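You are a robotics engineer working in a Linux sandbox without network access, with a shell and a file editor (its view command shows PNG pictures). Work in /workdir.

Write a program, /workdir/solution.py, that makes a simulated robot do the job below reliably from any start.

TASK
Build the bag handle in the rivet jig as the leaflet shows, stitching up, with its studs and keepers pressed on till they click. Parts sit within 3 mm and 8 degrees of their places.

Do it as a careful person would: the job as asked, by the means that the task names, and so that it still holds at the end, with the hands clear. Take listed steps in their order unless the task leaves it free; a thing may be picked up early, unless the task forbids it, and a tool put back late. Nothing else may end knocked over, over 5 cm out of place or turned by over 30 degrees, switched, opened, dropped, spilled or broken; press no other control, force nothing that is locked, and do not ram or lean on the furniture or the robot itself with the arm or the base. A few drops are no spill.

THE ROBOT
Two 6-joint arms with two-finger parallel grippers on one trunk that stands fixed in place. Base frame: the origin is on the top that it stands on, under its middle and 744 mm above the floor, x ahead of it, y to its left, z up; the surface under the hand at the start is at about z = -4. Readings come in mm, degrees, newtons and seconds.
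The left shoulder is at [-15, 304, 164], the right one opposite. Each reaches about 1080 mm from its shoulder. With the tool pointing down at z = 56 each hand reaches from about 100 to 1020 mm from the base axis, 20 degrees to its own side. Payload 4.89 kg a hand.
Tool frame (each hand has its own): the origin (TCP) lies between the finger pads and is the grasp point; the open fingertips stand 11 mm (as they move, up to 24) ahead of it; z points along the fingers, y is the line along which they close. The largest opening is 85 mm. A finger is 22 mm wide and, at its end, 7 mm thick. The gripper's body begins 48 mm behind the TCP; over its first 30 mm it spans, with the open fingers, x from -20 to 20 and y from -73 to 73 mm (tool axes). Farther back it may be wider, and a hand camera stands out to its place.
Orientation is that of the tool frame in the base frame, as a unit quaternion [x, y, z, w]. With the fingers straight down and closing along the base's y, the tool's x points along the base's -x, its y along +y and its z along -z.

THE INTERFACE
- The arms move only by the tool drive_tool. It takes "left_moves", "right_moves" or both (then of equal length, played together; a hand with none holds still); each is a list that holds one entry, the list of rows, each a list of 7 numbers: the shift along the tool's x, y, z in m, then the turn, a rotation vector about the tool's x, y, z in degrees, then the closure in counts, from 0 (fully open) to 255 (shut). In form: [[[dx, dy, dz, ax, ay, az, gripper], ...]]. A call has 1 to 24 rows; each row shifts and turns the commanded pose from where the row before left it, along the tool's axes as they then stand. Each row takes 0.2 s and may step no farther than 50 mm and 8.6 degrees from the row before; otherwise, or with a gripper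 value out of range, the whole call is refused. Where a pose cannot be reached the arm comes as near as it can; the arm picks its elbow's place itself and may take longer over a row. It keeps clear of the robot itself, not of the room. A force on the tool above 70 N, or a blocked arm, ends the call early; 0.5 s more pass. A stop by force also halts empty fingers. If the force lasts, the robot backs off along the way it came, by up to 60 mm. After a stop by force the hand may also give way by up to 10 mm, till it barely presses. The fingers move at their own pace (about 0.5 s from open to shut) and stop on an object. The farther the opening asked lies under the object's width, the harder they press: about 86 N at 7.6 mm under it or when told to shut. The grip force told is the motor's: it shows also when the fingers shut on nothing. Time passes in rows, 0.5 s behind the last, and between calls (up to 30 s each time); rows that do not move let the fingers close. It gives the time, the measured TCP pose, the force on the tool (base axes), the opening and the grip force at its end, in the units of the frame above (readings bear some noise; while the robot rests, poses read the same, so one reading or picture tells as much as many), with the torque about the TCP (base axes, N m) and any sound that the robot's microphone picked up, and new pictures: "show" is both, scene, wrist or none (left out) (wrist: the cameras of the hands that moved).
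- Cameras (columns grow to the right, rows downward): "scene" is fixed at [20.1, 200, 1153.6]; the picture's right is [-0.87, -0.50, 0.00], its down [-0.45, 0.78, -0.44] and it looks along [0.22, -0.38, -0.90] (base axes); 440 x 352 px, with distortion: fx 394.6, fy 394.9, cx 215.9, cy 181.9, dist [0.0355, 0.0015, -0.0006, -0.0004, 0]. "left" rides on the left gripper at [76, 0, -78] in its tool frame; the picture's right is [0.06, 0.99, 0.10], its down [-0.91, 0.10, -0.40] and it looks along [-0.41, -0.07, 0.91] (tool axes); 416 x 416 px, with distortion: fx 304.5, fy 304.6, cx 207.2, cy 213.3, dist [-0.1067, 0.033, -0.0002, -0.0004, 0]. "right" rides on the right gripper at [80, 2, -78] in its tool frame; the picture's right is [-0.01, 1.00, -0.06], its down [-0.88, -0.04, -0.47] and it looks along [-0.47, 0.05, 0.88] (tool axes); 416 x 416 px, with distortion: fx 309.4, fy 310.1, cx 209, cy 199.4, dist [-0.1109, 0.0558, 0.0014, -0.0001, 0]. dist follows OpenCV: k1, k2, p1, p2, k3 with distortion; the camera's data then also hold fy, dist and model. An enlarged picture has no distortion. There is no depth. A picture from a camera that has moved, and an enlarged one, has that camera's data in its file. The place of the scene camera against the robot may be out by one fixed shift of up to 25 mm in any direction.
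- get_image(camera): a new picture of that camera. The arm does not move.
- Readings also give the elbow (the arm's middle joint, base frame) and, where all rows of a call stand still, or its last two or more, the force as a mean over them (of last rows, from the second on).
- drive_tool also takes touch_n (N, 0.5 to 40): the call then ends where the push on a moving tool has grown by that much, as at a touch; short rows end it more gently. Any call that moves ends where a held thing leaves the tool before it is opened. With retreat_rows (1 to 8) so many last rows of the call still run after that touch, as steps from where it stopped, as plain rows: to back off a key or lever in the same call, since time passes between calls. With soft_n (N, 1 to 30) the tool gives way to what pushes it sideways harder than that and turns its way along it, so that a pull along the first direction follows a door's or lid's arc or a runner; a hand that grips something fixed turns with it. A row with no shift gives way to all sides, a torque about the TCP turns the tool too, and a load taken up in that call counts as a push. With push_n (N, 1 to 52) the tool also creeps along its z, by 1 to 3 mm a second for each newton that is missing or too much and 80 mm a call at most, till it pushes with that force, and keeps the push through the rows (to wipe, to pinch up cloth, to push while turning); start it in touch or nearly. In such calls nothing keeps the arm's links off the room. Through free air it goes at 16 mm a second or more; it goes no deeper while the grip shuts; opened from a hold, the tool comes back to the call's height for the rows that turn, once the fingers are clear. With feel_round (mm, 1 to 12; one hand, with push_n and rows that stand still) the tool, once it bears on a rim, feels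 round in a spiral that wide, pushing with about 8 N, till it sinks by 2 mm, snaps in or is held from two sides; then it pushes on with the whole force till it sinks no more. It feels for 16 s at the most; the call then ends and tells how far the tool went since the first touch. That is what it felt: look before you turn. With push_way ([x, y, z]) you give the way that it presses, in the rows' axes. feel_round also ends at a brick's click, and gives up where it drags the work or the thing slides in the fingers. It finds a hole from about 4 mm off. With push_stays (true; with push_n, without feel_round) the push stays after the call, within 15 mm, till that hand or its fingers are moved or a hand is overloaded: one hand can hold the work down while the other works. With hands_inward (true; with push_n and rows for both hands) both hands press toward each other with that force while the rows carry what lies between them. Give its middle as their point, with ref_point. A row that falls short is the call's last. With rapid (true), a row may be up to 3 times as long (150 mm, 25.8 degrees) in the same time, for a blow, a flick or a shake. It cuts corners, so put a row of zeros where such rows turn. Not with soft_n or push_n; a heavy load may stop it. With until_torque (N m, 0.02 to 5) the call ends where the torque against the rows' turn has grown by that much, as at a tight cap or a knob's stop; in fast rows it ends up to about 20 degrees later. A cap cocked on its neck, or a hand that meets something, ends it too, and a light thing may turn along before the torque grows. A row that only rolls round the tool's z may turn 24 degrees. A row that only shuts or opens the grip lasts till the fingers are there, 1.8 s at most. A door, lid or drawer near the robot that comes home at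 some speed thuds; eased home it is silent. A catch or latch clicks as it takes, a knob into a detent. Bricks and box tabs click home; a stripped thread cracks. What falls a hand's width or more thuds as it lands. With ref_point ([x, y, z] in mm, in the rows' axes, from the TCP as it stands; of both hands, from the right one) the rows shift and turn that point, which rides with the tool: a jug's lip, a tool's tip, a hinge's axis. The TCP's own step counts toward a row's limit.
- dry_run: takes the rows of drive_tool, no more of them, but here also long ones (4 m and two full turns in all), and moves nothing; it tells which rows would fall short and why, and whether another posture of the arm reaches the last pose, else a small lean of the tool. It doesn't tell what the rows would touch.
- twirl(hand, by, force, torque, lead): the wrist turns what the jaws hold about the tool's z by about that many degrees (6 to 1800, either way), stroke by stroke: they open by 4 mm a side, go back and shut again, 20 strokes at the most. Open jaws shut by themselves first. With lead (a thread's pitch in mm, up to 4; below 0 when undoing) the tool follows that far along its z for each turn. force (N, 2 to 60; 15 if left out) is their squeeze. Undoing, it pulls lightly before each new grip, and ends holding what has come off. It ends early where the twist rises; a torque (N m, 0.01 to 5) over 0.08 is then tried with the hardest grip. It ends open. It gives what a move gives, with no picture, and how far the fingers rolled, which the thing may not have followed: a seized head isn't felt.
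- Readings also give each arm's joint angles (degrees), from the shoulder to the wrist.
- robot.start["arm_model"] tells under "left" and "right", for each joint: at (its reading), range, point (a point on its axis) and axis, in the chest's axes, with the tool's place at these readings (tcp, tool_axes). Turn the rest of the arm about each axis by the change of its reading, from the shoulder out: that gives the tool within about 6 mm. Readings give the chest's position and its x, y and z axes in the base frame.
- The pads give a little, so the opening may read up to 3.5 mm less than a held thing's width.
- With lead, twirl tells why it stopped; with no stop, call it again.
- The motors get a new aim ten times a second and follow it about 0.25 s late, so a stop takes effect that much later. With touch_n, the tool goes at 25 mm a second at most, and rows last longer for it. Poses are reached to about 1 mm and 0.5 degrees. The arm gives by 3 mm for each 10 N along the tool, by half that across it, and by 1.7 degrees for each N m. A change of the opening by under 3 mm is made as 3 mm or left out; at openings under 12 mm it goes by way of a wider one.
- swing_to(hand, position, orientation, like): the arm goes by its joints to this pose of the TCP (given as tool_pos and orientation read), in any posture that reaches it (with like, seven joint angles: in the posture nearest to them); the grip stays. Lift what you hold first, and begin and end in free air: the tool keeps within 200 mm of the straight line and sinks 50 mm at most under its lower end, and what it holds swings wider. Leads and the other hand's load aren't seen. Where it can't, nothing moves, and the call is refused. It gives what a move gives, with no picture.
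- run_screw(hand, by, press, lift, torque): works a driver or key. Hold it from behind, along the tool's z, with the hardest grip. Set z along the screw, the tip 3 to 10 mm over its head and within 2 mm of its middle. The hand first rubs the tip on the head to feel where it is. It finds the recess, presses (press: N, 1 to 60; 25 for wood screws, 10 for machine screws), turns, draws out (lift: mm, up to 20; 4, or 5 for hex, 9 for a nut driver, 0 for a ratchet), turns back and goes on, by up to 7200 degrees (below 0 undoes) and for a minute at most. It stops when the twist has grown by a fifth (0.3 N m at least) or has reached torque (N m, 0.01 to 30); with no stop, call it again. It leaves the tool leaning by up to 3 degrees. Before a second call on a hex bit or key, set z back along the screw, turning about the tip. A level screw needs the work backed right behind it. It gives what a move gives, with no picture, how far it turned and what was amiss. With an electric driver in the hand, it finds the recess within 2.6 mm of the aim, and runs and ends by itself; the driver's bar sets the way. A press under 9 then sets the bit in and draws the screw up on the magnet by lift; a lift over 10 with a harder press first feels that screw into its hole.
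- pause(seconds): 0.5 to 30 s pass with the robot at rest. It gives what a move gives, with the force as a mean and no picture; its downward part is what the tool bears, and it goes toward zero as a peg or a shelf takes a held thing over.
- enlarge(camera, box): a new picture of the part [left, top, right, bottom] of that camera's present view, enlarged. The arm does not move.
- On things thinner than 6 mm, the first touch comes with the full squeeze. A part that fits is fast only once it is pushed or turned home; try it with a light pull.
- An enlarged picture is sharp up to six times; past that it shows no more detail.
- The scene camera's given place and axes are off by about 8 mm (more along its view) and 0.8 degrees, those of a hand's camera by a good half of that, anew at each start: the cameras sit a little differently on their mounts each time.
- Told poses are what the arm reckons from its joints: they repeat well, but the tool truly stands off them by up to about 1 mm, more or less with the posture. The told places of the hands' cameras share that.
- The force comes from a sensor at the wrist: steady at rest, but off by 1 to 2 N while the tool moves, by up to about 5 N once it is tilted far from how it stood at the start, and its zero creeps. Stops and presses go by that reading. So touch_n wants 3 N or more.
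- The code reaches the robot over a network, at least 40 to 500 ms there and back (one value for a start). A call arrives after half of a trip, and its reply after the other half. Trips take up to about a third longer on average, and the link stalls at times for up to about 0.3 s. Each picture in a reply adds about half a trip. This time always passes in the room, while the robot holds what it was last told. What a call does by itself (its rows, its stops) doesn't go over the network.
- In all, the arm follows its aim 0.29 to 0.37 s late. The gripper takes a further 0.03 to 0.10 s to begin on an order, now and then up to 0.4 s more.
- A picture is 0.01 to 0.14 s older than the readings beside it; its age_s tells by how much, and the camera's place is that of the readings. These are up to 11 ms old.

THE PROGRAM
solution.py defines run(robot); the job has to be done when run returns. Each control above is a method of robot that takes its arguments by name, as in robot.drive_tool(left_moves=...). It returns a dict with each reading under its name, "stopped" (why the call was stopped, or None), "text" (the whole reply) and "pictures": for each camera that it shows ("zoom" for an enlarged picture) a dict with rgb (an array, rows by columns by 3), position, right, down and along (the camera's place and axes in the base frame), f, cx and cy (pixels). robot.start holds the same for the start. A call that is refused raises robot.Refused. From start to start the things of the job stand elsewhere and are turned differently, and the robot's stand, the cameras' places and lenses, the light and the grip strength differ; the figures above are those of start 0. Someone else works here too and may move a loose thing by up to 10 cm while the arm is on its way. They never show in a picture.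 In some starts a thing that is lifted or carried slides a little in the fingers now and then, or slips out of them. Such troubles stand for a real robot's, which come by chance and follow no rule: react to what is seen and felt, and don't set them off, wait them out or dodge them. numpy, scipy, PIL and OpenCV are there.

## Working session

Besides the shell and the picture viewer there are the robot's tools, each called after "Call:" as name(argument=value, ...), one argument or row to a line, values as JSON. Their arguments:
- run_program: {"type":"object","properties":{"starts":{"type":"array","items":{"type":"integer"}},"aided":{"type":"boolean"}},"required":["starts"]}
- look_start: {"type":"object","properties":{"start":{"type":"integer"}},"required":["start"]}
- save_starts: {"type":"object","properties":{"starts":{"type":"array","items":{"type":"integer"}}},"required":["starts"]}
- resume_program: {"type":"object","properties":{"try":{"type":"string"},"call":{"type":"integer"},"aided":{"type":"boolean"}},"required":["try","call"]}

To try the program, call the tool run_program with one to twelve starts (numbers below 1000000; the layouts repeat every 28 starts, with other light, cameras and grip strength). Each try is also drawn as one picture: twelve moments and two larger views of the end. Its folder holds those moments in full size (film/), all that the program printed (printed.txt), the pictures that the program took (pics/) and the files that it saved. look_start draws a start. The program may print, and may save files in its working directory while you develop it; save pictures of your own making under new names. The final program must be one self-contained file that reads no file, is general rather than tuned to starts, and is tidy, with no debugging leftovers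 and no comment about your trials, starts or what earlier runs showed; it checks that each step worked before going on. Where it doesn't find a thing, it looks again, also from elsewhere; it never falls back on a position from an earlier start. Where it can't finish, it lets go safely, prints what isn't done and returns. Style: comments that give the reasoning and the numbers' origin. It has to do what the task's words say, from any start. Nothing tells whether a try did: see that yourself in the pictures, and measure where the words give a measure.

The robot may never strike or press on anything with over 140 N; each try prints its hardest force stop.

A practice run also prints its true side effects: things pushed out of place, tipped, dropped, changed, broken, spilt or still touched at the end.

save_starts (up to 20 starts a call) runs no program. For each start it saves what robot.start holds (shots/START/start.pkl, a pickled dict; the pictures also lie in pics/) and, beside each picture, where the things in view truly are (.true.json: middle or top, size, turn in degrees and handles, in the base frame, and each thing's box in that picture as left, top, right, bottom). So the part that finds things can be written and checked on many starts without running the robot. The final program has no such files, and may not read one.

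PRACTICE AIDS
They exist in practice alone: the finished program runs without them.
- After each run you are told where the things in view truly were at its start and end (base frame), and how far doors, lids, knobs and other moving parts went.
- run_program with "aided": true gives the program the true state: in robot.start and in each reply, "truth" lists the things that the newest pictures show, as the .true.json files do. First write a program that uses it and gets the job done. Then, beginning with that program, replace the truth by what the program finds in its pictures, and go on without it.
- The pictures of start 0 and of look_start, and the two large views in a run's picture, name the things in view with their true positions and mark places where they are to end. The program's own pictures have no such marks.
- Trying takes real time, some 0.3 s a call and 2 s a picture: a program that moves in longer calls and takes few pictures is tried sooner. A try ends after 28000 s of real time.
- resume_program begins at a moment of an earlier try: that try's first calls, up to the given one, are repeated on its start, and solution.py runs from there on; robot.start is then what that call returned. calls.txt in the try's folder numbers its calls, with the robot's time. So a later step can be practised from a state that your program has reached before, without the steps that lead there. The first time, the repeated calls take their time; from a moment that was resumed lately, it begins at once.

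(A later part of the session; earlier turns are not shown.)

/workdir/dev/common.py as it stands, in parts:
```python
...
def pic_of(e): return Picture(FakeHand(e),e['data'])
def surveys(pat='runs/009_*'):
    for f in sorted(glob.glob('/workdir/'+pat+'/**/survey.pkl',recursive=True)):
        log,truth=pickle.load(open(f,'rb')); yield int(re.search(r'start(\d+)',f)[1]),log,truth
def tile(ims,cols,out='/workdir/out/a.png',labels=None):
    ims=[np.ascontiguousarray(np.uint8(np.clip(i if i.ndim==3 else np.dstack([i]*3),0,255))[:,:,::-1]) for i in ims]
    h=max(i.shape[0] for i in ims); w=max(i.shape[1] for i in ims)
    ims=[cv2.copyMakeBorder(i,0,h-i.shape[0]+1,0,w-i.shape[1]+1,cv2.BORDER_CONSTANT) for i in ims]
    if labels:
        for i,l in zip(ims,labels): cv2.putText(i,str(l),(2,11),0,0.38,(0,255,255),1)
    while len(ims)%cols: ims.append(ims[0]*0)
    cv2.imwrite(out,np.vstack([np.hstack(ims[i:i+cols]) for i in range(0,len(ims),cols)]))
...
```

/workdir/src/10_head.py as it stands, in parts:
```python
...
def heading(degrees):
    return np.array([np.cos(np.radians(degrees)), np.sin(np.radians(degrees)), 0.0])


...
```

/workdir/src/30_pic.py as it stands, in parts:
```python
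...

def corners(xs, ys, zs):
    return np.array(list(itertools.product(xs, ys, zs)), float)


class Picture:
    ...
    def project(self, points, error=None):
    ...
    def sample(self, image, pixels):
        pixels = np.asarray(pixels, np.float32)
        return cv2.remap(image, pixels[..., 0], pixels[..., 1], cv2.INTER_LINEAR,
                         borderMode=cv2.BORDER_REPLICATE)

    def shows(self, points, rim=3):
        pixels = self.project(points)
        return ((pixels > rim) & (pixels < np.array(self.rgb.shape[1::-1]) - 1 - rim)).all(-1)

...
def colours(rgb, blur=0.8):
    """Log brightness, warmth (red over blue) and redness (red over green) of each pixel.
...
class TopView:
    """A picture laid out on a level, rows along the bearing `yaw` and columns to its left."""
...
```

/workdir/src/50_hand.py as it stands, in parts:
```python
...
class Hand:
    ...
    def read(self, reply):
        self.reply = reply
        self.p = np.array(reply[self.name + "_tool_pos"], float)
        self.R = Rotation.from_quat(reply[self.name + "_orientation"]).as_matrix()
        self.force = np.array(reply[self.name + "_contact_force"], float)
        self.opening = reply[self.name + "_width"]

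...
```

```bash
cd /workdir && cat src/50_hand.py src/60_cell.py dev/main_cal.py dev/common.py dev/mk.sh
```

```text
# ---------------------------------------------------------------------------------------------
# Moving a hand
# ---------------------------------------------------------------------------------------------
WIDE_OPEN = 85.0
ROW_SHIFT, ROW_TURN, ROWS_PER_CALL = 45.0, 8.0, 24  # a little under the interface's limits
TRAVEL_FLOOR = 45.0  # above all that lies on the table: the finished handle ends near z = 40
ROOMY = 36.0  # from this clearance of the ball model on, the robot never refuses a pose


class Hand:
    """One arm with its gripper and camera."""

    def __init__(self, robot, name):
        self.robot, self.name, self.sign = robot, name, 1 if name == "left" else -1
        self.other = None
        self.jig = None
        self.obstacles = []  # convex bodies, each as the equations of its faces
        self.load = np.zeros((0, 4))  # balls round what it holds, in the tool frame
        self.camera_error = np.zeros(6)
        self.asked_opening = WIDE_OPEN
        self.read(robot.start)
        self.lens = robot.start["pictures"][name]
        first = Picture(self, self.lens)
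        self.camera_place = self.R.T @ (first.told_place - self.p)
        self.camera_axes = self.R.T @ first.told_axes

    def read(self, reply):
        self.reply = reply
        self.p = np.array(reply[self.name + "_tool_pos"], float)
        self.R = Rotation.from_quat(reply[self.name + "_orientation"]).as_matrix()
        self.force = np.array(reply[self.name + "_contact_force"], float)
        self.opening = reply[self.name + "_width"]

    # -- clearance

    def balls(self, posture, opening=None):
        """Balls round the wrist, gripper, camera and load."""
        opening = self.opening if opening is None else opening
        half, tip = opening / 2, fingertip(opening)
        finger = np.array([[0, half + 4, tip - 12, 12], [0, half + 10, tip - 40, 16],
                           [0, 38 + half / 3, -55, 22]])
        tool = np.vstack([rod((0, 0, -250), (0, 0, -85), 40, 7), finger, finger * (1, -1, 1, 1),
                          [[-35, 0, -88, 20], [80, 0, -85, 24]], self.load])
        return np.vstack([np.c_[tool[:, :3] @ posture.R.T + posture.p, tool[:, 3]], posture.outer])

    def posture(self, p=None, R=None):
        return Posture.of(self.sign, self.p if p is None else p, self.R if R is None else R)

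    def body(self, posture=None):
        posture = posture or self.posture()
        return np.vstack([posture.inner, posture.middle, self.balls(posture)])

    def clearance(self, posture, others, opening=None):
        """Least distance from the robot and the obstacles, each weighed by the room it needs."""
        if not posture.valid:
            return -np.inf
        hand = self.balls(posture, opening)
        arm = np.vstack([hand, posture.middle])
        least = min(gap(hand, posture.inner), gap(np.vstack([arm, posture.inner]), others),
                    gap(hand[7:-9], posture.middle), gap(arm, MAST) + 20)
        for faces in self.obstacles:
            outside = (arm[:, :3] @ faces[:, :3].T + faces[:, 3]).max(1)
            least = min(least, (outside - arm[:, 3]).min() + 10)
        return least

    # -- paths

    def leg(self, start, end):
        change = end.numbers - start.numbers
        swing = np.abs(change[3:]).sum()
        count = int(max(np.linalg.norm(change[:3]) / 25, swing / 7)) + 1
        return [Posture(self.sign, start.numbers + change * (i + 1) / count) for i in range(count)]

    def route(self, p, R, start=None, others=None):
        """Poses that lead to (p, R) through free air, or None: direct, lifted or by a detour."""
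        start, end = start or self.posture(), self.posture(p, R)
        if not end.valid:
            return None
        others = self.other.body() if others is None else others
        need = min(ROOMY, max(self.clearance(start, others), 0), self.clearance(end, others)) - 3
        floor = min(TRAVEL_FLOOR, self.lowest(start), self.lowest(end)) - 3

        def moved(posture, shift):
            return Posture(self.sign, posture.numbers + np.r_[shift, 0, 0, 0])

        def detours():
            halfway = Posture(self.sign, (start.numbers + end.numbers) / 2)
            yield []
            for rise in (40, 120):
                yield [moved(halfway, rise * UP)]
            top = max(start.numbers[2], end.numbers[2])
            raised = [moved(q, (top + 20 - q.numbers[2]) * UP) for q in (start, end)]
            yield raised
            for z, x, y in itertools.product((top + 20, 420, 600), (330, 430, 240), (0, 200, 400)):
                hub = np.array([x, self.sign * y, z])
                over = [moved(q, hub - q.numbers[:3]) for q in (start, end)]
                yield [moved(halfway, hub - halfway.numbers[:3])]
                yield over
                yield [raised[0], *over, raised[1]]

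        for detour in detours():
            stops = [start, *detour, end]
            path = [q for a, b in zip(stops, stops[1:]) for q in self.leg(a, b)]
            if all(self.clearance(q, others) >= need and self.lowest(q) >= floor for q in path):
                return [(q.p, q.R) for q in path]
        return None

    def lowest(self, posture):
        balls = self.balls(posture)
        return (balls[:, 2] - balls[:, 3]).min()

    def rows(self, poses, shift=ROW_SHIFT, swing=ROW_TURN):
        """The interface's rows from the present pose through the given ones."""
        counts = float(np.clip(255 * (1 - self.asked_opening / WIDE_OPEN), 0, 255))
        rows, p, R = [], self.p, self.R
        for index, (next_p, next_R) in enumerate(poses):
            if index + 1 < len(poses) and np.linalg.norm(poses[index + 1][0] - p) < shift \
                    and angle_between(R, poses[index + 1][1]) < swing:
                continue
            spin = Rotation.from_matrix(R.T @ next_R).as_rotvec(degrees=True)
            count = int(max(np.linalg.norm(next_p - p) / shift, np.linalg.norm(spin) / swing)) + 1
            for _ in range(count):
                rows.append([*map(float, np.r_[R.T @ (next_p - p) / 1000, spin] / count), counts])
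                R = R @ Rotation.from_rotvec(spin / count, degrees=True).as_matrix()
            p = next_p
        return rows

    def feasible(self, poses, last=()):
        """Whether the robot itself agrees to the poses (thinned to fit one call) and `last`."""
        picks = np.unique(np.linspace(0, len(poses) - 1, 20 - len(last)).round().astype(int))
        rows, p, R = [], self.p, self.R
        for next_p, next_R in [poses[i] for i in picks] + list(last):
            spin = Rotation.from_matrix(R.T @ next_R).as_rotvec(degrees=True)
            rows.append([*map(float, np.r_[R.T @ (next_p - p) / 1000, spin]), 128.0])
            p, R = next_p, next_R
        return "fall short" not in self.robot.dry_run(**{self.name + "_moves": [rows]})["text"]

    # -- moves

    def drive(self, poses, shift=ROW_SHIFT, opening=None, rest=0, **options):
        """Go through the poses, then stand for `rest` rows. Returns why it stopped, or None."""
        if opening is not None:
            self.asked_opening = opening
        rows = self.rows(poses, shift)
        rows += [[0.0] * 6 + rows[-1][6:]] * rest
        for first in range(0, len(rows), ROWS_PER_CALL):
            moves = {self.name + "_moves": [rows[first:first + ROWS_PER_CALL]]}
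            self.read(self.robot.drive_tool(**moves, **options))
            if self.reply["stopped"]:
                break
        return self.reply["stopped"]

    def travel(self, p, R, opening=None):
        """Go to a pose through free air. Returns whether there was a way."""
        path = self.route(p, R)
        if path is None or not self.feasible(path):
            return False
        stopped = self.drive(path, opening=opening, rest=1)
        if stopped or np.linalg.norm(self.p - p) > 8:
            note("travel off", self.name, stopped, self.p - p)
        return not stopped and np.linalg.norm(self.p - p) < 15

    def go_to_any(self, poses, room=ROOMY, opening=None):
        """Go to the first of the poses that has the room and a way to it."""
        others = self.other.body()
        return any(self.clearance(self.posture(p, R), others, opening) >= room
                   and self.travel(p, R, opening) for p, R in poses)

    def settle(self, p, R, opening=None):
        """Come to a nearby pose exactly: a move ends up to 1 mm off, a small one far less."""
        for _ in range(4):
            self.drive([(p, R)], shift=15, opening=opening, rest=1)
            if np.linalg.norm(self.p - p) < 0.25 and angle_between(self.R, R) < 0.2:
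                break
        note("  settle", _, self.p - p, angle_between(self.R, R))

    def feel_down(self, depth, force=3.0, pace=1.5):
        """Sink by up to `depth` until something is touched. Returns whether it was."""
        return bool(self.drive([(self.p - depth * UP, self.R)], shift=pace, touch_n=force))

    def rise(self, height, pace=ROW_SHIFT):
        return self.drive([(self.p + height * UP, self.R)], shift=pace)

    # -- camera

    def preview(self, p=None, R=None):
        """The geometry of the picture that the camera would take from a pose."""
        p, R = self.p if p is None else p, self.R if R is None else R
        right, down, along = (R @ self.camera_axes).T
        picture = Picture(self, dict(self.lens, position=p + R @ self.camera_place,
                                     right=right, down=down, along=along))
        picture.tool_p, picture.tool_R = p, R
        return picture

    def snap(self):
        return Picture(self, self.robot.get_image(camera=self.name)["pictures"][self.name])

    def zoom(self, points):
        """An enlarged picture of the square round the points, six times at the most."""
        pixels, size = self.preview().project(points), self.lens["rgb"].shape[0]
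        low, high = pixels.min(0).clip(0, size), pixels.max(0).clip(0, size)
        side = int(np.clip((high - low).max(), size / 6, size))
        left, top = map(int, ((low + high - side) / 2).clip(0, size - side))
        reply = self.robot.enlarge(camera=self.name, box=[left, top, left + side, top + side])
        return Picture(self, reply["pictures"]["zoom"])

    def camera_at(self, place, R):
        """The TCP position that brings the camera to a place."""
        return np.asarray(place, float) - R @ self.camera_place


# ---------------------------------------------------------------------------------------------
# Getting to know the workplace
# ---------------------------------------------------------------------------------------------
TOLD_TABLE = -4.0  # the table's height to within 10 mm, until it has been measured
OVER_LEAFLET = 335.0  # TCP height that clears the leaflet (at most 290 mm tall) wherever it is
HOVER = 85.0  # with the TCP this high over a thing, the hand camera looks right at it


def cube(middle, half, height=0.0):
    return middle + corners((-half, half), (-half, half), (0, height))


def in_sight(place, points, balls, spare=8.0):
    """Which of the points can be seen from `place` past the balls."""
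    rays = points - place
    length = np.linalg.norm(rays, axis=1, keepdims=True)
    centres = balls[:, :3] - place
    along = (rays / length @ centres.T)
    across = (centres ** 2).sum(1) - along ** 2
    return ~((along > 0) & (along < length) & (across < (balls[:, 3] + spare) ** 2)).any(1)


class Workplace:
    """Both hands and what they have learnt about the leaflet and the jig."""

    def __init__(self, robot):
        self.left, self.right = self.hands = Hand(robot, "left"), Hand(robot, "right")
        self.left.other, self.right.other = self.right, self.left
        self.table, self.scale = TOLD_TABLE, 1.0
        self.leaflet = None

    def rest_poses(self, hand):
        """Poses with the arm folded over its own foot, swung further and further outward."""
        for swing, reach in ((25, 300), (0, 300), (50, 270), (80, 250), (110, 250), (-25, 300)):
            p = ARM_FOOT + reach * heading(swing) + WRIST_SIDE * heading(swing - 90)
            yield at_height(p * (1, hand.sign, 1), OVER_LEAFLET), aim(hand.sign * swing)

    def park(self, hand):
        p, R = next(self.rest_poses(hand))
        if np.linalg.norm(hand.p - p) > 20 and not hand.go_to_any(self.rest_poses(hand), 15):
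            raise Failed(f"the {hand.name} arm finds no way to its rest")

    def table_view(self, picture, z, middle=(340, 0), half=(400, 760), grain=2.0):
        """A top view in which the robot and the leaflet count as unseen."""
        view = TopView(picture, at_height(middle, z), half, grain)
        coarse = view.points[::4, ::4]
        free = self.unhidden(picture, coarse.reshape(-1, 3)).reshape(coarse.shape[:2])
        view.seen &= np.kron(free, np.ones((4, 4), bool))[:len(view.seen), :view.seen.shape[1]]
        return view

    def unhidden(self, picture, points):
        hand = picture.hand
        own = hand.posture(picture.tool_p, picture.tool_R)
        balls = np.vstack([own.inner, own.middle, hand.other.body(), MAST])
        free = picture.shows(points)
        free[free] = in_sight(picture.pose()[0], points[free], balls)
        screen = np.float32(picture.cover([self.leaflet]) | picture.fingers())
        return free & (picture.sample(screen, picture.project(points)[None])[0] == 0)

    def read_leaflet(self):
        """Find the leaflet, make it an obstacle and return the long strips from the bottom up."""
        for hand in self.hands:
            hand.rise(max(OVER_LEAFLET - hand.p[2], 0))
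        self.park(self.right)
        hand = self.left
        guesses = corners(range(380, 660, 14), range(-330, 340, 15), range(-21, 22, 7),
                          range(380, 480, 25))
        for y, yaw in ((20, 0), (150, 20), (-100, -20), (20, 0)):
            R = aim(yaw, 24)
            if not hand.go_to_any((hand.camera_at((x, y, 460), R), R) for x in (180, 240, 300)):
                continue
            sheet, fit = match_sheet(keep("leaflet", hand.snap()), self.table, guesses)
            if fit < 0.75:  # a true match correlates with about 0.95
                continue
            self.leaflet = leaflet_corners(sheet, self.table)
            back = heading(sheet[2])
            wall = np.array([[*-back, back @ self.leaflet[-1]]])  # may stand right behind it
            for each in self.hands:
                each.obstacles = [ConvexHull(self.leaflet).equations, wall]
            # Face it squarely, with the fingers swung up out of the way of its top row.
            place = at_height(sheet, 380) - 250 * back
            hand.go_to_any((hand.camera_at(place, R), R)
                           for R in (aim(sheet[2], tilt) for tilt in (38, 32)))
            picture = keep("sheet", hand.zoom(self.leaflet[:4]))
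            sheet, fit = match_sheet(picture, self.table, sheet + corners(*[(-8, 0, 8)] * 2, [0], [0]))
            order = read_order(picture, sheet, self.table) if fit > 0.75 else None
            note("leaflet", sheet, fit, order)
            if order:
                return order
        raise Failed("the leaflet could not be read")

    def find_jig(self):
        """The jig to within about 10 mm, from its blue plate."""
        hand = self.left
        places = [(310, 0), (310, 200), (310, -150), (220, 0), (420, 0)]
        for _ in range(8):
            place = at_height(places.pop(0), 440) if places else None
            if place is None or not hand.go_to_any(
                    (hand.camera_at(place, R), R) for R in (aim(yaw, -22) for yaw in (0, -90, -45))):
                continue
            plate = find_plate(self.table_view(keep("jig", hand.snap()), self.table + PLATE_TOP))
            note("plate", plate)
            if plate and 0.87 < plate.length / PLATE[0] < 1.14 and plate.whole:
                return Jig([*plate.middle[:2], self.table + BAR_TOP, plate.yaw % 180,
                            plate.length / PLATE[0]])
            if plate and apart(plate.middle, place) > 25:
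                places.insert(0, plate.middle)
        raise Failed("the jig was not found")

    def calibrate(self, hand, rough):
        """Find how the hand's camera truly sits, and the jig, from views of the empty pockets.

        Turning the hand about its own axis shows the camera's offset across it, tilting it the
        offset along it, and near and far views its angles.
        """
        self.park(hand.other)
        hand.jig, sightings = rough, []
        ahead = bearing(rough.middle - ARM_FOOT * (1, hand.sign, 1)) + 15 * hand.sign
        views = [(0, 0, 0, 190), (0, 0, -22, 80), (0, 0, 25, 80), (0, 0, 0, 45),
                 (0, 120, 0, HOVER), (0, 0, 0, HOVER), (0, -120, 0, HOVER),
                 (-100, -30, 0, HOVER), (100, -30, 0, HOVER)]
        spare_views = [(0, 60, 15, 120), (0, -60, -15, 120), (50, 90, 0, 60), (-50, -90, 0, 60)]
        for count, (along, yaw, tilt, distance) in enumerate(views + spare_views, 1):
            target = hand.jig.at(along * hand.sign)
            turns = [aim(ahead + hand.sign * yaw + more, tilt) for more in (0, -25, 25, -50, 50)]
            if hand.go_to_any(((target - distance * R[:, 2], R) for R in turns), opening=WIDE_OPEN):
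                near = POCKETS[np.abs(POCKETS - along * hand.sign) < (130 if count == 1 else 60)]
                picture = keep("calib", hand.zoom(np.vstack([cube(p, 16) for p in hand.jig.at(near)])))
                sightings += find_pockets(picture, hand.jig, 14 if count < 7 else 8)
            if len(sightings) >= 3:
                hand.camera_error, hand.jig, misses = adjust(sightings, rough)
                good = {id(sighting[0]) for sighting, miss in zip(sightings, misses) if miss < 0.6}
                if count >= len(views) and len(good) >= len(views) - 1:
                    break
        else:
            raise Failed(f"the {hand.name} camera could not be calibrated on the jig's pockets")
        note("calib", hand.name, count, len(sightings), hand.camera_error, hand.jig.numbers, round(hand.jig.scale, 4), "miss", np.mean(misses), np.max(misses), "r", np.median(RINGS) / hand.jig.scale)
        self.table, self.scale = hand.jig.table, hand.jig.scale


def run(robot):
    W = Workplace(robot)
    try:
        W.read_leaflet(); rough = W.find_jig()
        for h in W.hands:
            W.calibrate(h, rough); rough = h.jig
            R = aim(0)
            for pt in (h.jig.at(-87), h.jig.at(87)):
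                h.travel(pt + 70 * UP, R, opening=8); h.drive([(pt + 29 * UP, R)]); h.feel_down(9, pace=0.8)
                note('touch bar', h.p[2] - fingertip(h.opening) - pt[2], h.force); h.rise(45)
            pt = h.jig.at(87 * h.sign, 33, -14)
            R = aim(h.jig.yaw - 90 - 90 * h.sign)
            h.travel(pt + 90 * UP, R); h.drive([(pt + 31 * UP, R)]); h.feel_down(14, pace=0.8)
            note('touch plate', (h.p[2] - fingertip(h.opening) - h.jig.middle[2]) / h.jig.scale); h.rise(60)
            pt = h.jig.at(87 * h.sign, 51, -20)
            h.travel(pt + 90 * UP, R); h.drive([(pt + 45 * UP, R)]); h.feel_down(28, pace=1.2)
            note('touch table', h.p[2] - fingertip(h.opening), (h.p[2] - fingertip(h.opening) - h.jig.middle[2]) / h.jig.scale); h.rise(70)
    finally:
        pickle.dump(LOG, open('log.pkl', 'wb'))
import pickle,glob,re,json,os,sys,time
for f in sorted(glob.glob('/workdir/src/*.py')): exec(compile(open(f).read(),f,'exec'))
np.set_printoptions(precision=2,suppress=True,linewidth=200)
class FakeHand:
    def __init__(s,e): s.p,s.R,s.opening=e['p'],e['R'],e['opening']; s.camera_error=np.array(e.get('error',np.zeros(6))); s.name=e['hand']; s.sign=1 if s.name=='left' else -1
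def pic_of(e): return Picture(FakeHand(e),e['data'])
def surveys(pat='runs/009_*'):
    for f in sorted(glob.glob('/workdir/'+pat+'/**/survey.pkl',recursive=True)):
        log,truth=pickle.load(open(f,'rb')); yield int(re.search(r'start(\d+)',f)[1]),log,truth
def tile(ims,cols,out='/workdir/out/a.png',labels=None):
    ims=[np.ascontiguousarray(np.uint8(np.clip(i if i.ndim==3 else np.dstack([i]*3),0,255))[:,:,::-1]) for i in ims]
    h=max(i.shape[0] for i in ims); w=max(i.shape[1] for i in ims)
    ims=[cv2.copyMakeBorder(i,0,h-i.shape[0]+1,0,w-i.shape[1]+1,cv2.BORDER_CONSTANT) for i in ims]
    if labels:
        for i,l in zip(ims,labels): cv2.putText(i,str(l),(2,11),0,0.38,(0,255,255),1)
    while len(ims)%cols: ims.append(ims[0]*0)
    cv2.imwrite(out,np.vstack([np.hstack(ims[i:i+cols]) for i in range(0,len(ims),cols)]))
_T={}
def truth_of(s):
    if not _T:
        def add(k,t):
            L=_T.setdefault(k%28,[])
            if not any(o['name']==t['name'] and apart(o['centre'],t['centre'])<4 for o in L): L.append(t)
        for k in os.listdir('/workdir/shots'):
            for t in json.load(open(f'/workdir/shots/{k}/pics/000_scene.true.json'))['things']: add(int(k),t)
        for k,log,tr in surveys('runs/*'):
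            for t in tr: add(k,t)
    return _T[s%28]
#!/bin/bash
# mk.sh main.py : build solution.py from the parts plus a main
cd /workdir; cat src/*.py $1 > solution.py; python3 -m py_compile solution.py
```

```bash
cd /workdir && python3 - <<'E'
s=open('src/30_pic.py').read()
s=s.replace('''def corners(xs, ys, zs):
    return np.array(list(itertools.product(xs, ys, zs)), float)''','''def corners(*ranges):
    return np.array(list(itertools.product(*ranges)), float)''')
open('src/30_pic.py','w').write(s)
E
dev/mk.sh dev/main_cal.py
```

```text
(no output)
```

Call:
run_program(
  starts=[0],
)

```text
start 0: the program ran to its end; ended at 145 s after 109 calls; force stops 0; side effects: none; picture: runs/011_start0/film.png
truly, at the start (base frame, mm): beige lining strip middle [420.0, 214.0, 17.0], turned 50.0 degrees; red core strip middle [346.0, 316.0, 17.0], turned -127.0 degrees; stitched black top strip middle [384.0, 266.0, 17.0], turned -137.0 degrees; brown ring tab middle [317.0, -383.0, 15.0], turned -98.0 degrees; brown ring tab middle [379.0, -392.0, 15.0], turned -98.0 degrees; brass rivet post middle [468.0, -329.0, 5.0], turned -49.0 degrees; brass rivet post middle [407.0, -88.0, 5.0], turned -83.0 degrees; brass keeper middle [390.0, -241.0, 2.0], turned -147.0 degrees; brass keeper middle [304.0, -513.0, 2.0], turned -131.0 degrees; silver dome stud middle [195.0, -86.0, 2.0], turned -107.0 degrees; silver dome stud middle [367.0, 110.0, 2.0], turned -179.0 degrees; silver dome stud middle [126.0, -282.0, 2.0], turned 79.0 degrees; silver dome stud middle [512.0, -419.0, 2.0], turned 68.0 degrees; silver dome stud middle [478.0, -237.0, 2.0], turned 97.0 degrees; leaflet middle [637.0, -40.0, 119.0], turned -89.0 degrees;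 tab rest middle [348.0, -385.0, 4.0], turned -98.0 degrees
truly, at the end (base frame, mm): beige lining strip middle [420.0, 214.0, 17.0], turned 50.0 degrees; red core strip middle [346.0, 316.0, 17.0], turned -127.0 degrees; stitched black top strip middle [384.0, 266.0, 17.0], turned -137.0 degrees; brown ring tab middle [317.0, -383.0, 15.0], turned -98.0 degrees; brown ring tab middle [379.0, -392.0, 15.0], turned -98.0 degrees; brass rivet post middle [468.0, -329.0, 5.0], turned -49.0 degrees; brass rivet post middle [407.0, -88.0, 5.0], turned -83.0 degrees; brass rivet post middle [276.0, -321.0, 5.0], turned 56.0 degrees; brass rivet post middle [214.0, -49.0, 5.0], turned -142.0 degrees; brass rivet post middle [70.0, -163.0, 5.0], turned -89.0 degrees; brass keeper middle [390.0, -241.0, 2.0], turned -147.0 degrees; silver dome stud middle [195.0, -86.0, 2.0], turned -107.0 degrees; silver dome stud middle [367.0, 110.0, 2.0], turned -179.0 degrees; silver dome stud middle [126.0, -282.0, 2.0], turned 79.0 degrees; silver dome stud middle [478.0, -237.0, 2.0], turned 97.0 degrees; tab rest middle [348.0, -385.0, 4.0], turned -98.0 degrees
shade {3: np.float32(0.42022473), 5: np.float32(0.7723303)}
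leaflet [550.34 -40.25   0.97 387.95] 0.97 ('beige', 'black')
plate Blob(middle=array([309., -70.,   2.]), length=398.0, width=80.0, yaw=np.float64(90.0), area=20016.0, whole=True)
calib left 9 27 [ 0.04  3.73 -5.01  0.33 -0.09 -0.28] [309.9  -71.14  17.61  90.16   1.01] 1.01 miss 0.08 0.18 r 6.98
touch bar 0.75 [ 0.6 -0.1  0.7]
touch bar 0.85 [0.6 0.2 1.5]
touch plate -13.12
touch table -1.54 -18.96
calib right 9 27 [ 2.27 -5.51 -7.05 -0.21  0.51 -0.06] [310.03 -70.97  18.07  90.17   1.01] 1.01 miss 0.13 0.33 r 6.96
touch bar 0.5 [-0.6  0.4  0.3]
touch bar 0.7 [-0.9 -0.4  0.5]
touch plate -13.27
touch table -1.23 -19.11
```

Call:
run_program(
  starts=[2,7,18],
)

```text
start 2: the program ran to its end; ended at 175 s after 109 calls; force stops 0; side effects: none; picture: runs/012_start2/film.png
truly, at the start (base frame, mm): stitched black top strip middle [464.0, 376.0, 20.0], turned -174.0 degrees; red core strip middle [467.0, 432.0, 20.0], turned 1.0 degrees; beige lining strip middle [462.0, 313.0, 20.0], turned 177.0 degrees; brown ring tab middle [249.0, -215.0, 19.0], turned -93.0 degrees; brown ring tab middle [314.0, -210.0, 19.0], turned -99.0 degrees; brass rivet post middle [159.0, -118.0, 10.0], turned -139.0 degrees; brass rivet post middle [516.0, -146.0, 10.0], turned 62.0 degrees; brass rivet post middle [240.0, -8.0, 10.0], turned -135.0 degrees; brass rivet post middle [216.0, 43.0, 10.0], turned -1.0 degrees; brass keeper middle [359.0, -263.0, 6.0], turned 83.0 degrees; silver dome stud middle [464.0, 117.0, 6.0], turned 97.0 degrees; silver dome stud middle [385.0, -37.0, 6.0], turned -23.0 degrees; silver dome stud middle [425.0, 51.0, 6.0], turned 13.0 degrees; silver dome stud middle [383.0, -228.0, 6.0], turned 171.0 degrees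; leaflet middle [654.0, -23.0, 125.0], turned -95.0 degrees; leather rest middle [462.0, 375.0, 9.0], turned -94.0 degrees
truly, at the end (base frame, mm): stitched black top strip middle [464.0, 376.0, 20.0], turned -174.0 degrees; red core strip middle [467.0, 432.0, 20.0], turned 1.0 degrees; beige lining strip middle [462.0, 313.0, 20.0], turned 177.0 degrees; brown ring tab middle [249.0, -215.0, 19.0], turned -93.0 degrees; brown ring tab middle [314.0, -210.0, 19.0], turned -99.0 degrees; brass rivet post middle [159.0, -118.0, 10.0], turned -139.0 degrees; brass rivet post middle [516.0, -146.0, 10.0], turned 62.0 degrees; brass rivet post middle [240.0, -8.0, 10.0], turned -135.0 degrees; brass rivet post middle [198.0, 111.0, 10.0], turned 1.0 degrees; brass rivet post middle [204.0, -321.0, 10.0], turned 98.0 degrees; brass keeper middle [359.0, -263.0, 6.0], turned 83.0 degrees; brass keeper middle [136.0, -180.0, 6.0], turned 57.0 degrees; silver dome stud middle [111.0, 11.0, 6.0], turned 100.0 degrees; silver dome stud middle [464.0, 117.0, 6.0], turned 97.0 degrees; silver dome stud middle [385.0, -37.0, 6.0], turned -23.0 degrees; silver dome stud middle [425.0, 51.0, 6.0], turned 13.0 degrees
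shade {3: np.float32(0.7842554), 5: np.float32(0.51147914)}
leaflet [574.7  -17.62  -4.99 398.45] 0.97 ('black', 'beige')
plate Blob(middle=array([307.7 ,  76.49,   2.  ]), length=426.2581787109375, width=85.94697570800781, yaw=np.float64(86.18592071533203), area=23992.0, whole=True)
calib left 9 26 [ 5.6  -1.41 -8.95  0.11 -0.41  0.03] [304.56  78.71  23.02  86.09   1.07] 1.07 miss 0.07 0.25 r 6.99
touch bar 0.44 [-0.6  0.2  0.2]
touch bar 0.54 [-0.3  0.3  1. ]
touch plate -13.53
touch table 2.77 -18.95
calib right 9 27 [ 3.23 -0.01 -1.02 -0.18  0.28 -0.1 ] [304.37  78.78  22.64  86.07   1.07] 1.07 miss 0.1 0.28 r 6.98
touch bar 0.73 [0.6 0.3 0.2]
touch bar 0.33 [0.1 0.6 0.3]
touch plate -13.61
touch table 20.17 -2.31

start 7: the program ran to its end; ended at 198 s after 109 calls; force stops 0; side effects: none; picture: runs/012_start7/film.png
truly, at the start (base frame, mm): beige lining strip middle [264.0, 261.0, 11.0], turned 173.0 degrees; red core strip middle [274.0, 380.0, 11.0], turned -21.0 degrees; stitched black top strip middle [266.0, 316.0, 11.0], turned 176.0 degrees; brown ring tab middle [266.0, -263.0, 11.0], turned -103.0 degrees; brown ring tab middle [327.0, -277.0, 11.0], turned -103.0 degrees; brass rivet post middle [128.0, -111.0, 2.0], turned 14.0 degrees; brass rivet post middle [409.0, 81.0, 2.0], turned 103.0 degrees; brass rivet post middle [358.0, 29.0, 2.0], turned 106.0 degrees; brass rivet post middle [435.0, -150.0, 2.0], turned 120.0 degrees; brass rivet post middle [190.0, -22.0, 2.0], turned -101.0 degrees; brass keeper middle [151.0, -333.0, -2.0], turned 83.0 degrees; brass keeper middle [482.0, -343.0, -2.0], turned -137.0 degrees; silver dome stud middle [402.0, -314.0, -1.0], turned 22.0 degrees; silver dome stud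 middle [372.0, -64.0, -1.0], turned 70.0 degrees; silver dome stud middle [369.0, -153.0, -1.0], turned 157.0 degrees; silver dome stud middle [196.0, -102.0, -1.0], turned 105.0 degrees
truly, at the end (base frame, mm): beige lining strip middle [264.0, 261.0, 11.0], turned 173.0 degrees; red core strip middle [274.0, 380.0, 11.0], turned -21.0 degrees; stitched black top strip middle [266.0, 316.0, 11.0], turned 176.0 degrees; brown ring tab middle [266.0, -263.0, 11.0], turned -103.0 degrees; brown ring tab middle [327.0, -277.0, 11.0], turned -103.0 degrees; brass rivet post middle [128.0, -111.0, 2.0], turned 14.0 degrees; brass rivet post middle [409.0, 81.0, 2.0], turned 103.0 degrees; brass rivet post middle [358.0, 29.0, 2.0], turned 106.0 degrees; brass rivet post middle [435.0, -150.0, 2.0], turned 120.0 degrees; brass rivet post middle [190.0, -22.0, 2.0], turned -101.0 degrees; brass keeper middle [151.0, -333.0, -2.0], turned 83.0 degrees; brass keeper middle [482.0, -343.0, -2.0], turned -137.0 degrees; silver dome stud middle [402.0, -314.0, -1.0], turned 22.0 degrees; silver dome stud middle [372.0, -64.0, -1.0], turned 70.0 degrees; silver dome stud middle [369.0, -153.0, -1.0], turned 157.0 degrees; silver dome stud middle [196.0, -102.0, -1.0], turned 105.0 degrees
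shade {3: np.float32(0.4390809), 5: np.float32(0.7825906)}
leaflet [535.56 -15.26  -3.79 415.7 ] 0.97 ('beige', 'black')
plate Blob(middle=array([276.92,  -7.78,   2.  ]), length=392.736083984375, width=79.45188903808594, yaw=np.float64(93.69138550758362), area=20552.0, whole=True)
calib left 9 27 [ 2.8   4.04  2.05  0.02 -0.12  0.47] [280.47  -5.5   13.73  93.17   0.98] 0.98 miss 0.1 0.19 r 6.99
touch bar 0.73 [ 0.9 -0.1  0.9]
touch bar 1.03 [0.1 0.4 0.9]
touch plate -13.29
touch table -5.03 -19.09
calib right 9 27 [ 2.56 -8.23  8.88 -0.16  0.02 -0.1 ] [280.75  -5.19  13.82  93.18   0.98] 0.98 miss 0.1 0.25 r 6.99
touch bar 1.01 [-0.1  0.3  0.1]
touch bar 0.91 [-0.6 -0.5  0.8]
touch plate -13.11
touch table -1.17 -15.25

start 18: the program ran to its end; ended at 159 s after 109 calls; force stops 0; side effects: none; picture: runs/012_start18/film.png
truly, at the start (base frame, mm): stitched black top strip middle [129.0, 155.0, 16.0], turned -172.0 degrees; red core strip middle [106.0, 265.0, 16.0], turned -173.0 degrees; beige lining strip middle [118.0, 212.0, 16.0], turned -171.0 degrees; brown ring tab middle [285.0, -471.0, 17.0], turned -64.0 degrees; brown ring tab middle [337.0, -439.0, 17.0], turned -34.0 degrees; brass rivet post middle [457.0, -403.0, 7.0], turned -118.0 degrees; brass rivet post middle [357.0, -85.0, 7.0], turned 110.0 degrees; brass rivet post middle [558.0, -473.0, 7.0], turned -29.0 degrees; brass keeper middle [454.0, -490.0, 3.0], turned -162.0 degrees; silver dome stud middle [375.0, -593.0, 4.0], turned -90.0 degrees; silver dome stud middle [292.0, -609.0, 4.0], turned -20.0 degrees; leaflet middle [581.0, -1.0, 132.0], turned -81.0 degrees
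truly, at the end (base frame, mm): stitched black top strip middle [129.0, 155.0, 16.0], turned -172.0 degrees; red core strip middle [106.0, 265.0, 16.0], turned -173.0 degrees; beige lining strip middle [118.0, 212.0, 16.0], turned -171.0 degrees; brass rivet post middle [357.0, -85.0, 7.0], turned 110.0 degrees; brass rivet post middle [190.0, -339.0, 7.0], turned -148.0 degrees; brass keeper middle [376.0, -330.0, 3.0], turned 178.0 degrees; silver dome stud middle [77.0, -206.0, 4.0], turned 3.0 degrees; silver dome stud middle [331.0, -141.0, 4.0], turned 179.0 degrees; silver dome stud middle [140.0, -101.0, 4.0], turned 174.0 degrees; tab rest middle [307.0, -451.0, 6.0], turned -64.0 degrees; leaflet middle [581.0, -1.0, 132.0], turned -81.0 degrees
shade {3: np.float32(0.7417978), 5: np.float32(0.38395596)}
leaflet [486.58 -19.77   8.99 427.8 ] 0.96 ('black', 'beige')
plate Blob(middle=array([ 228.82, -102.08,    2.  ]), length=389.49700927734375, width=87.69320678710938, yaw=np.float64(102.00477600097656), area=20012.0, whole=False)
plate Blob(middle=array([ 232.3 , -121.58,    2.  ]), length=429.4032897949219, width=87.03305053710938, yaw=np.float64(102.29134845733643), area=23336.0, whole=True)
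calib left 9 25 [ 2.1   0.45 -0.71 -0.07  0.19  0.1 ] [ 233.15 -117.23   20.15  102.17    1.07] 1.07 miss 0.11 0.23 r 6.99
touch bar 0.79 [0.1 0.  0.6]
touch bar 0.9 [0.1 0.  0.9]
touch plate -13.24
touch table 0.26 -18.54
calib right 9 27 [  4.9   -2.01 -13.6   -0.38  -0.69  -0.16] [ 232.83 -117.24   19.8   102.13    1.07] 1.07 miss 0.07 0.21 r 6.98
touch bar 0.86 [0.5 0.6 1. ]
touch bar 0.86 [0.  0.8 0.7]
touch plate -13.23
touch table 8.76 -10.33
```

```bash
cd /workdir && tail -4 runs/012_start18/calls.txt | cut -c1-600; ls runs/012_start18 runs/012_start18/film
```

```text
106 151.6 s drive_tool
107 152.6 s drive_tool
108 158.2 s drive_tool
109 159.3 s drive_tool
runs/012_start18:
calls.txt
film
film.png
log.pkl
pics
printed.txt
solution.py

runs/012_start18/film:
00_0s.png
01_12s.png
02_23s.png
03_38s.png
04_52s.png
05_65s.png
06_87s.png
07_100s.png
08_111s.png
09_128s.png
10_145s.png
11_159s.png
```

View /workdir/runs/012_start18/film.png

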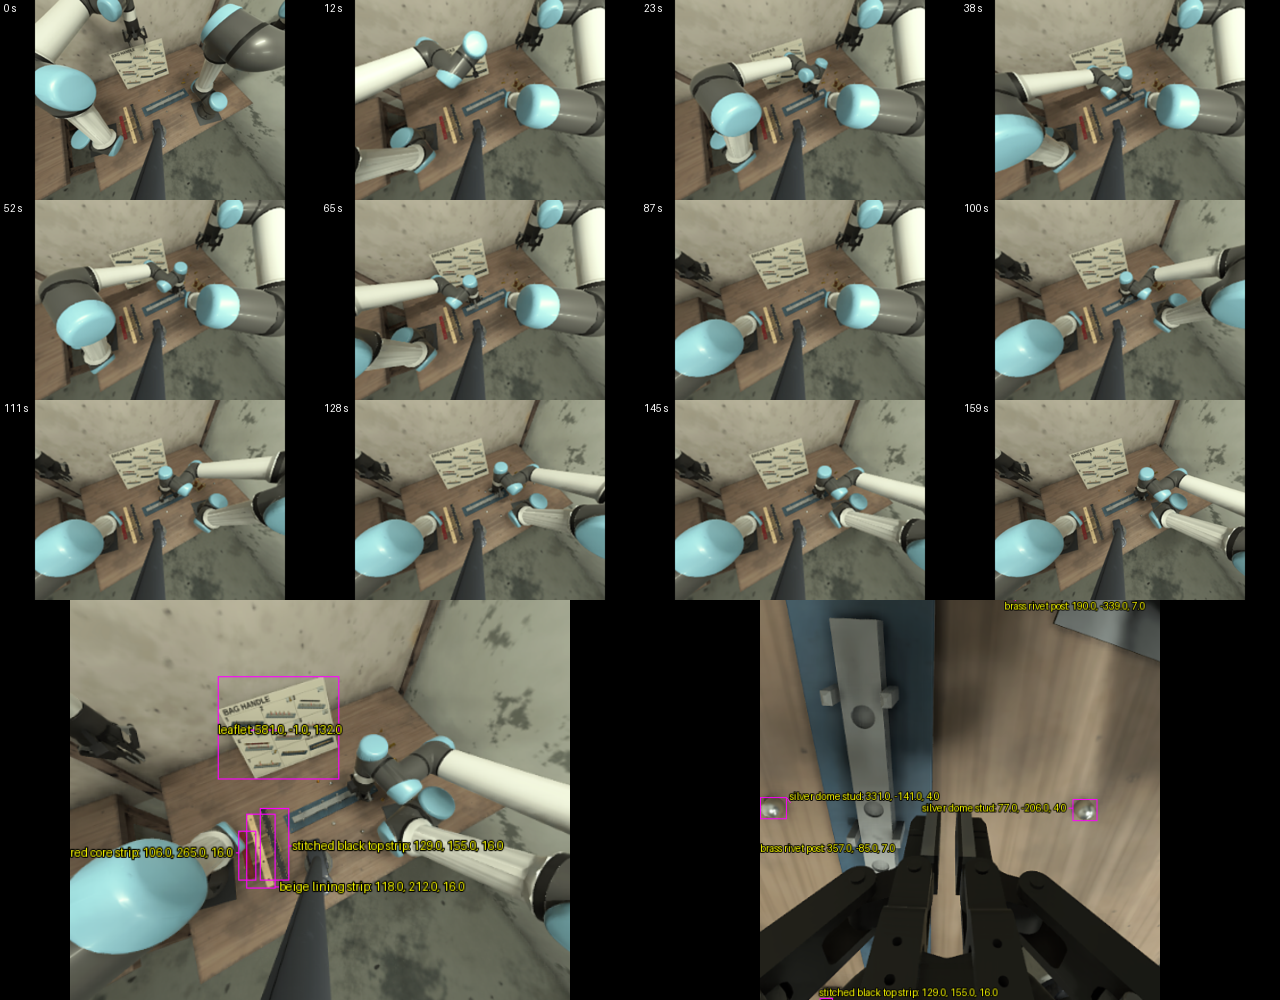

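```bash
cd /workdir && cat > dev/sv0.py <<'E'
exec(open('/workdir/dev/common.py').read())
ims=[];lab=[]
for s,log,tr in surveys():
    if s in (100,103,106):
        for e in log[1:]:
            if len(ims)%4<4 and e['tag'] if 'tag' in e else True:
                ims.append(e['data']['rgb']); lab.append(f"{s} {e['hand']}")
print(log[0].keys(), len(ims))
idx=[0,2,4,5,7,9,11,12,14,16,18,19]
tile([ims[i] for i in idx],4,labels=[lab[i] for i in idx])
E
python3 dev/sv0.py
```

```text
dict_keys(['tag', 'hand', 'data', 'p', 'R', 'opening']) 21
```

View /workdir/out/a.png

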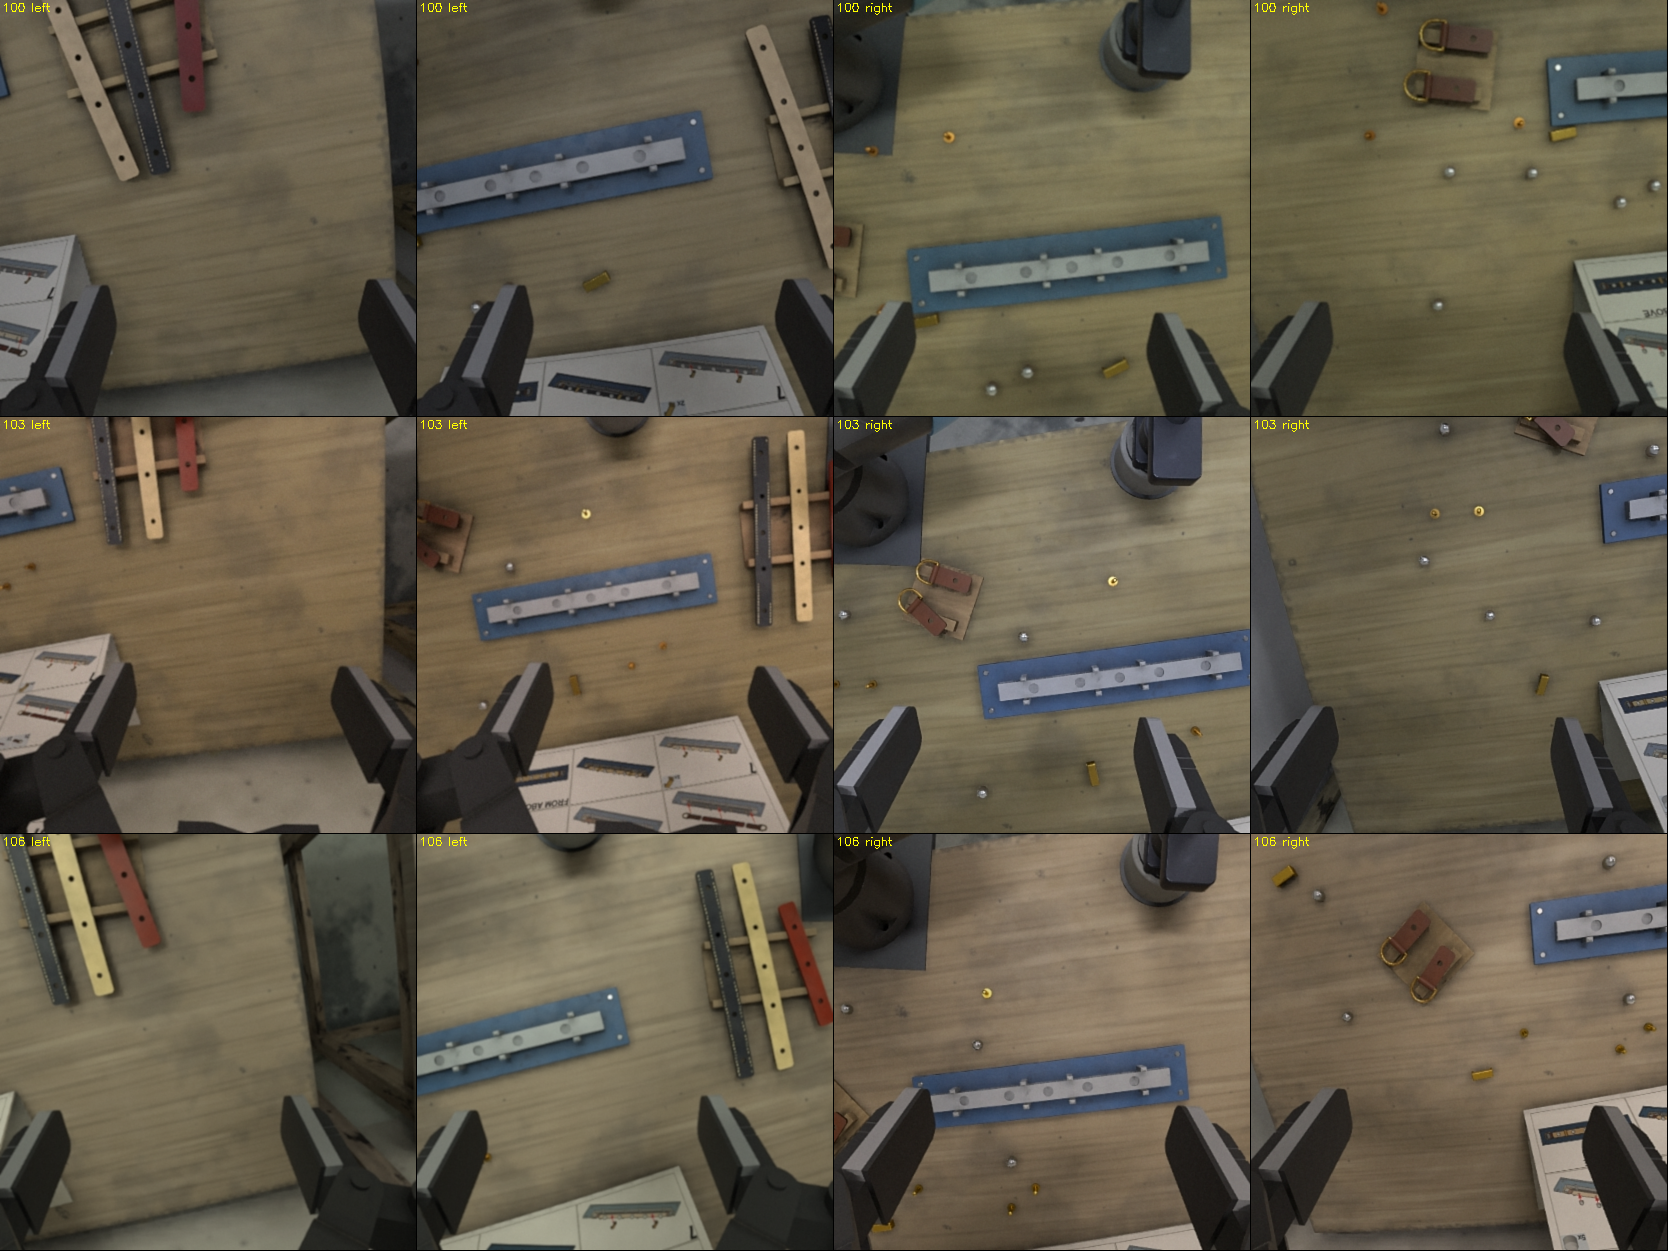

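```bash
cd /workdir && cat > dev/sv1.py <<'E'
exec(open('/workdir/dev/common.py').read())
from collections import defaultdict
D=defaultdict(list)
for s,log,tr in surveys():
    table=min(t['foot_top_z'][0] for t in tr if 'post' in t['name'])
    for e in log[1:]:
        P=pic_of(e)
        V=TopView(P,(340,0,table+22),(400,760),2.0)
        c=V.colours[V.seen]
        w=np.percentile(c[:,1],65); wood=np.median(c[abs(c[:,1]-w)<0.08],0)
        D['wood'].append(wood)
        for t in tr:
            if 'strip' in t['name'] or t['name']=='brown ring tab':
                pts=np.array(t['centre'],float)+np.outer(np.linspace(-70,70,15) if 'strip' in t['name'] else np.linspace(-30,0,6),heading(t['yaw']))
                cell=np.int32((pts-V.origin)[:,:2]/2)
                if (cell>=0).all() and V.seen[cell[:,0],cell[:,1]].all():
                    D[t['name']].append(np.median(V.colours[cell[:,0],cell[:,1]],0)-wood)
        for name,pt in (('plate',(130,345,0)),('plate',(130,-345,0))):
            if P.shows(np.array(pt,float)) : D[name].append(P.sample(colours(P.rgb),P.project(np.array([[pt]],float)))[0,0]-wood)
for k,v in D.items():
    v=np.array(v); print(k,len(v)); print(np.percentile(v,[0,10,50,90,100],axis=0).T)
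print(tr[0])
E
python3 dev/sv1.py
```

```text
wood 84
[[ 4.2   4.34  4.57  4.84  5.04]
 [ 0.13  0.19  0.29  0.47  0.53]
 [-0.01  0.03  0.09  0.17  0.23]]
beige lining strip 26
[[ 0.16  0.25  0.38  0.6   0.76]
 [-0.16 -0.1   0.01  0.15  0.19]
 [-0.05 -0.05  0.01  0.06  0.08]]
red core strip 18
[[-0.69 -0.6  -0.43 -0.21 -0.02]
 [ 0.11  0.25  0.34  0.65  0.81]
 [ 0.43  0.44  0.56  0.72  0.88]]
stitched black top strip 24
[[-0.87 -0.77 -0.49 -0.15 -0.05]
 [-0.52 -0.44 -0.35 -0.22 -0.12]
 [-0.19 -0.18 -0.12 -0.07 -0.04]]
plate 54
[[-1.45 -0.76 -0.33 -0.09  0.02]
 [-0.77 -0.67 -0.4  -0.33  0.59]
 [-0.42 -0.36 -0.16 -0.1   0.63]]
brown ring tab 79
[[-1.14 -0.79 -0.4  -0.09  0.12]
 [-0.45  0.05  0.33  0.59  0.85]
 [-0.18  0.14  0.28  0.45  0.54]]
{'name': 'beige lining strip', 'centre': [344.0, 334.0, 15.0], 'size': [269.0, 23.0, 3.0], 'yaw': 160.0, 'tilt': 0, 'foot_top_z': [13.0, 16.0]}
```

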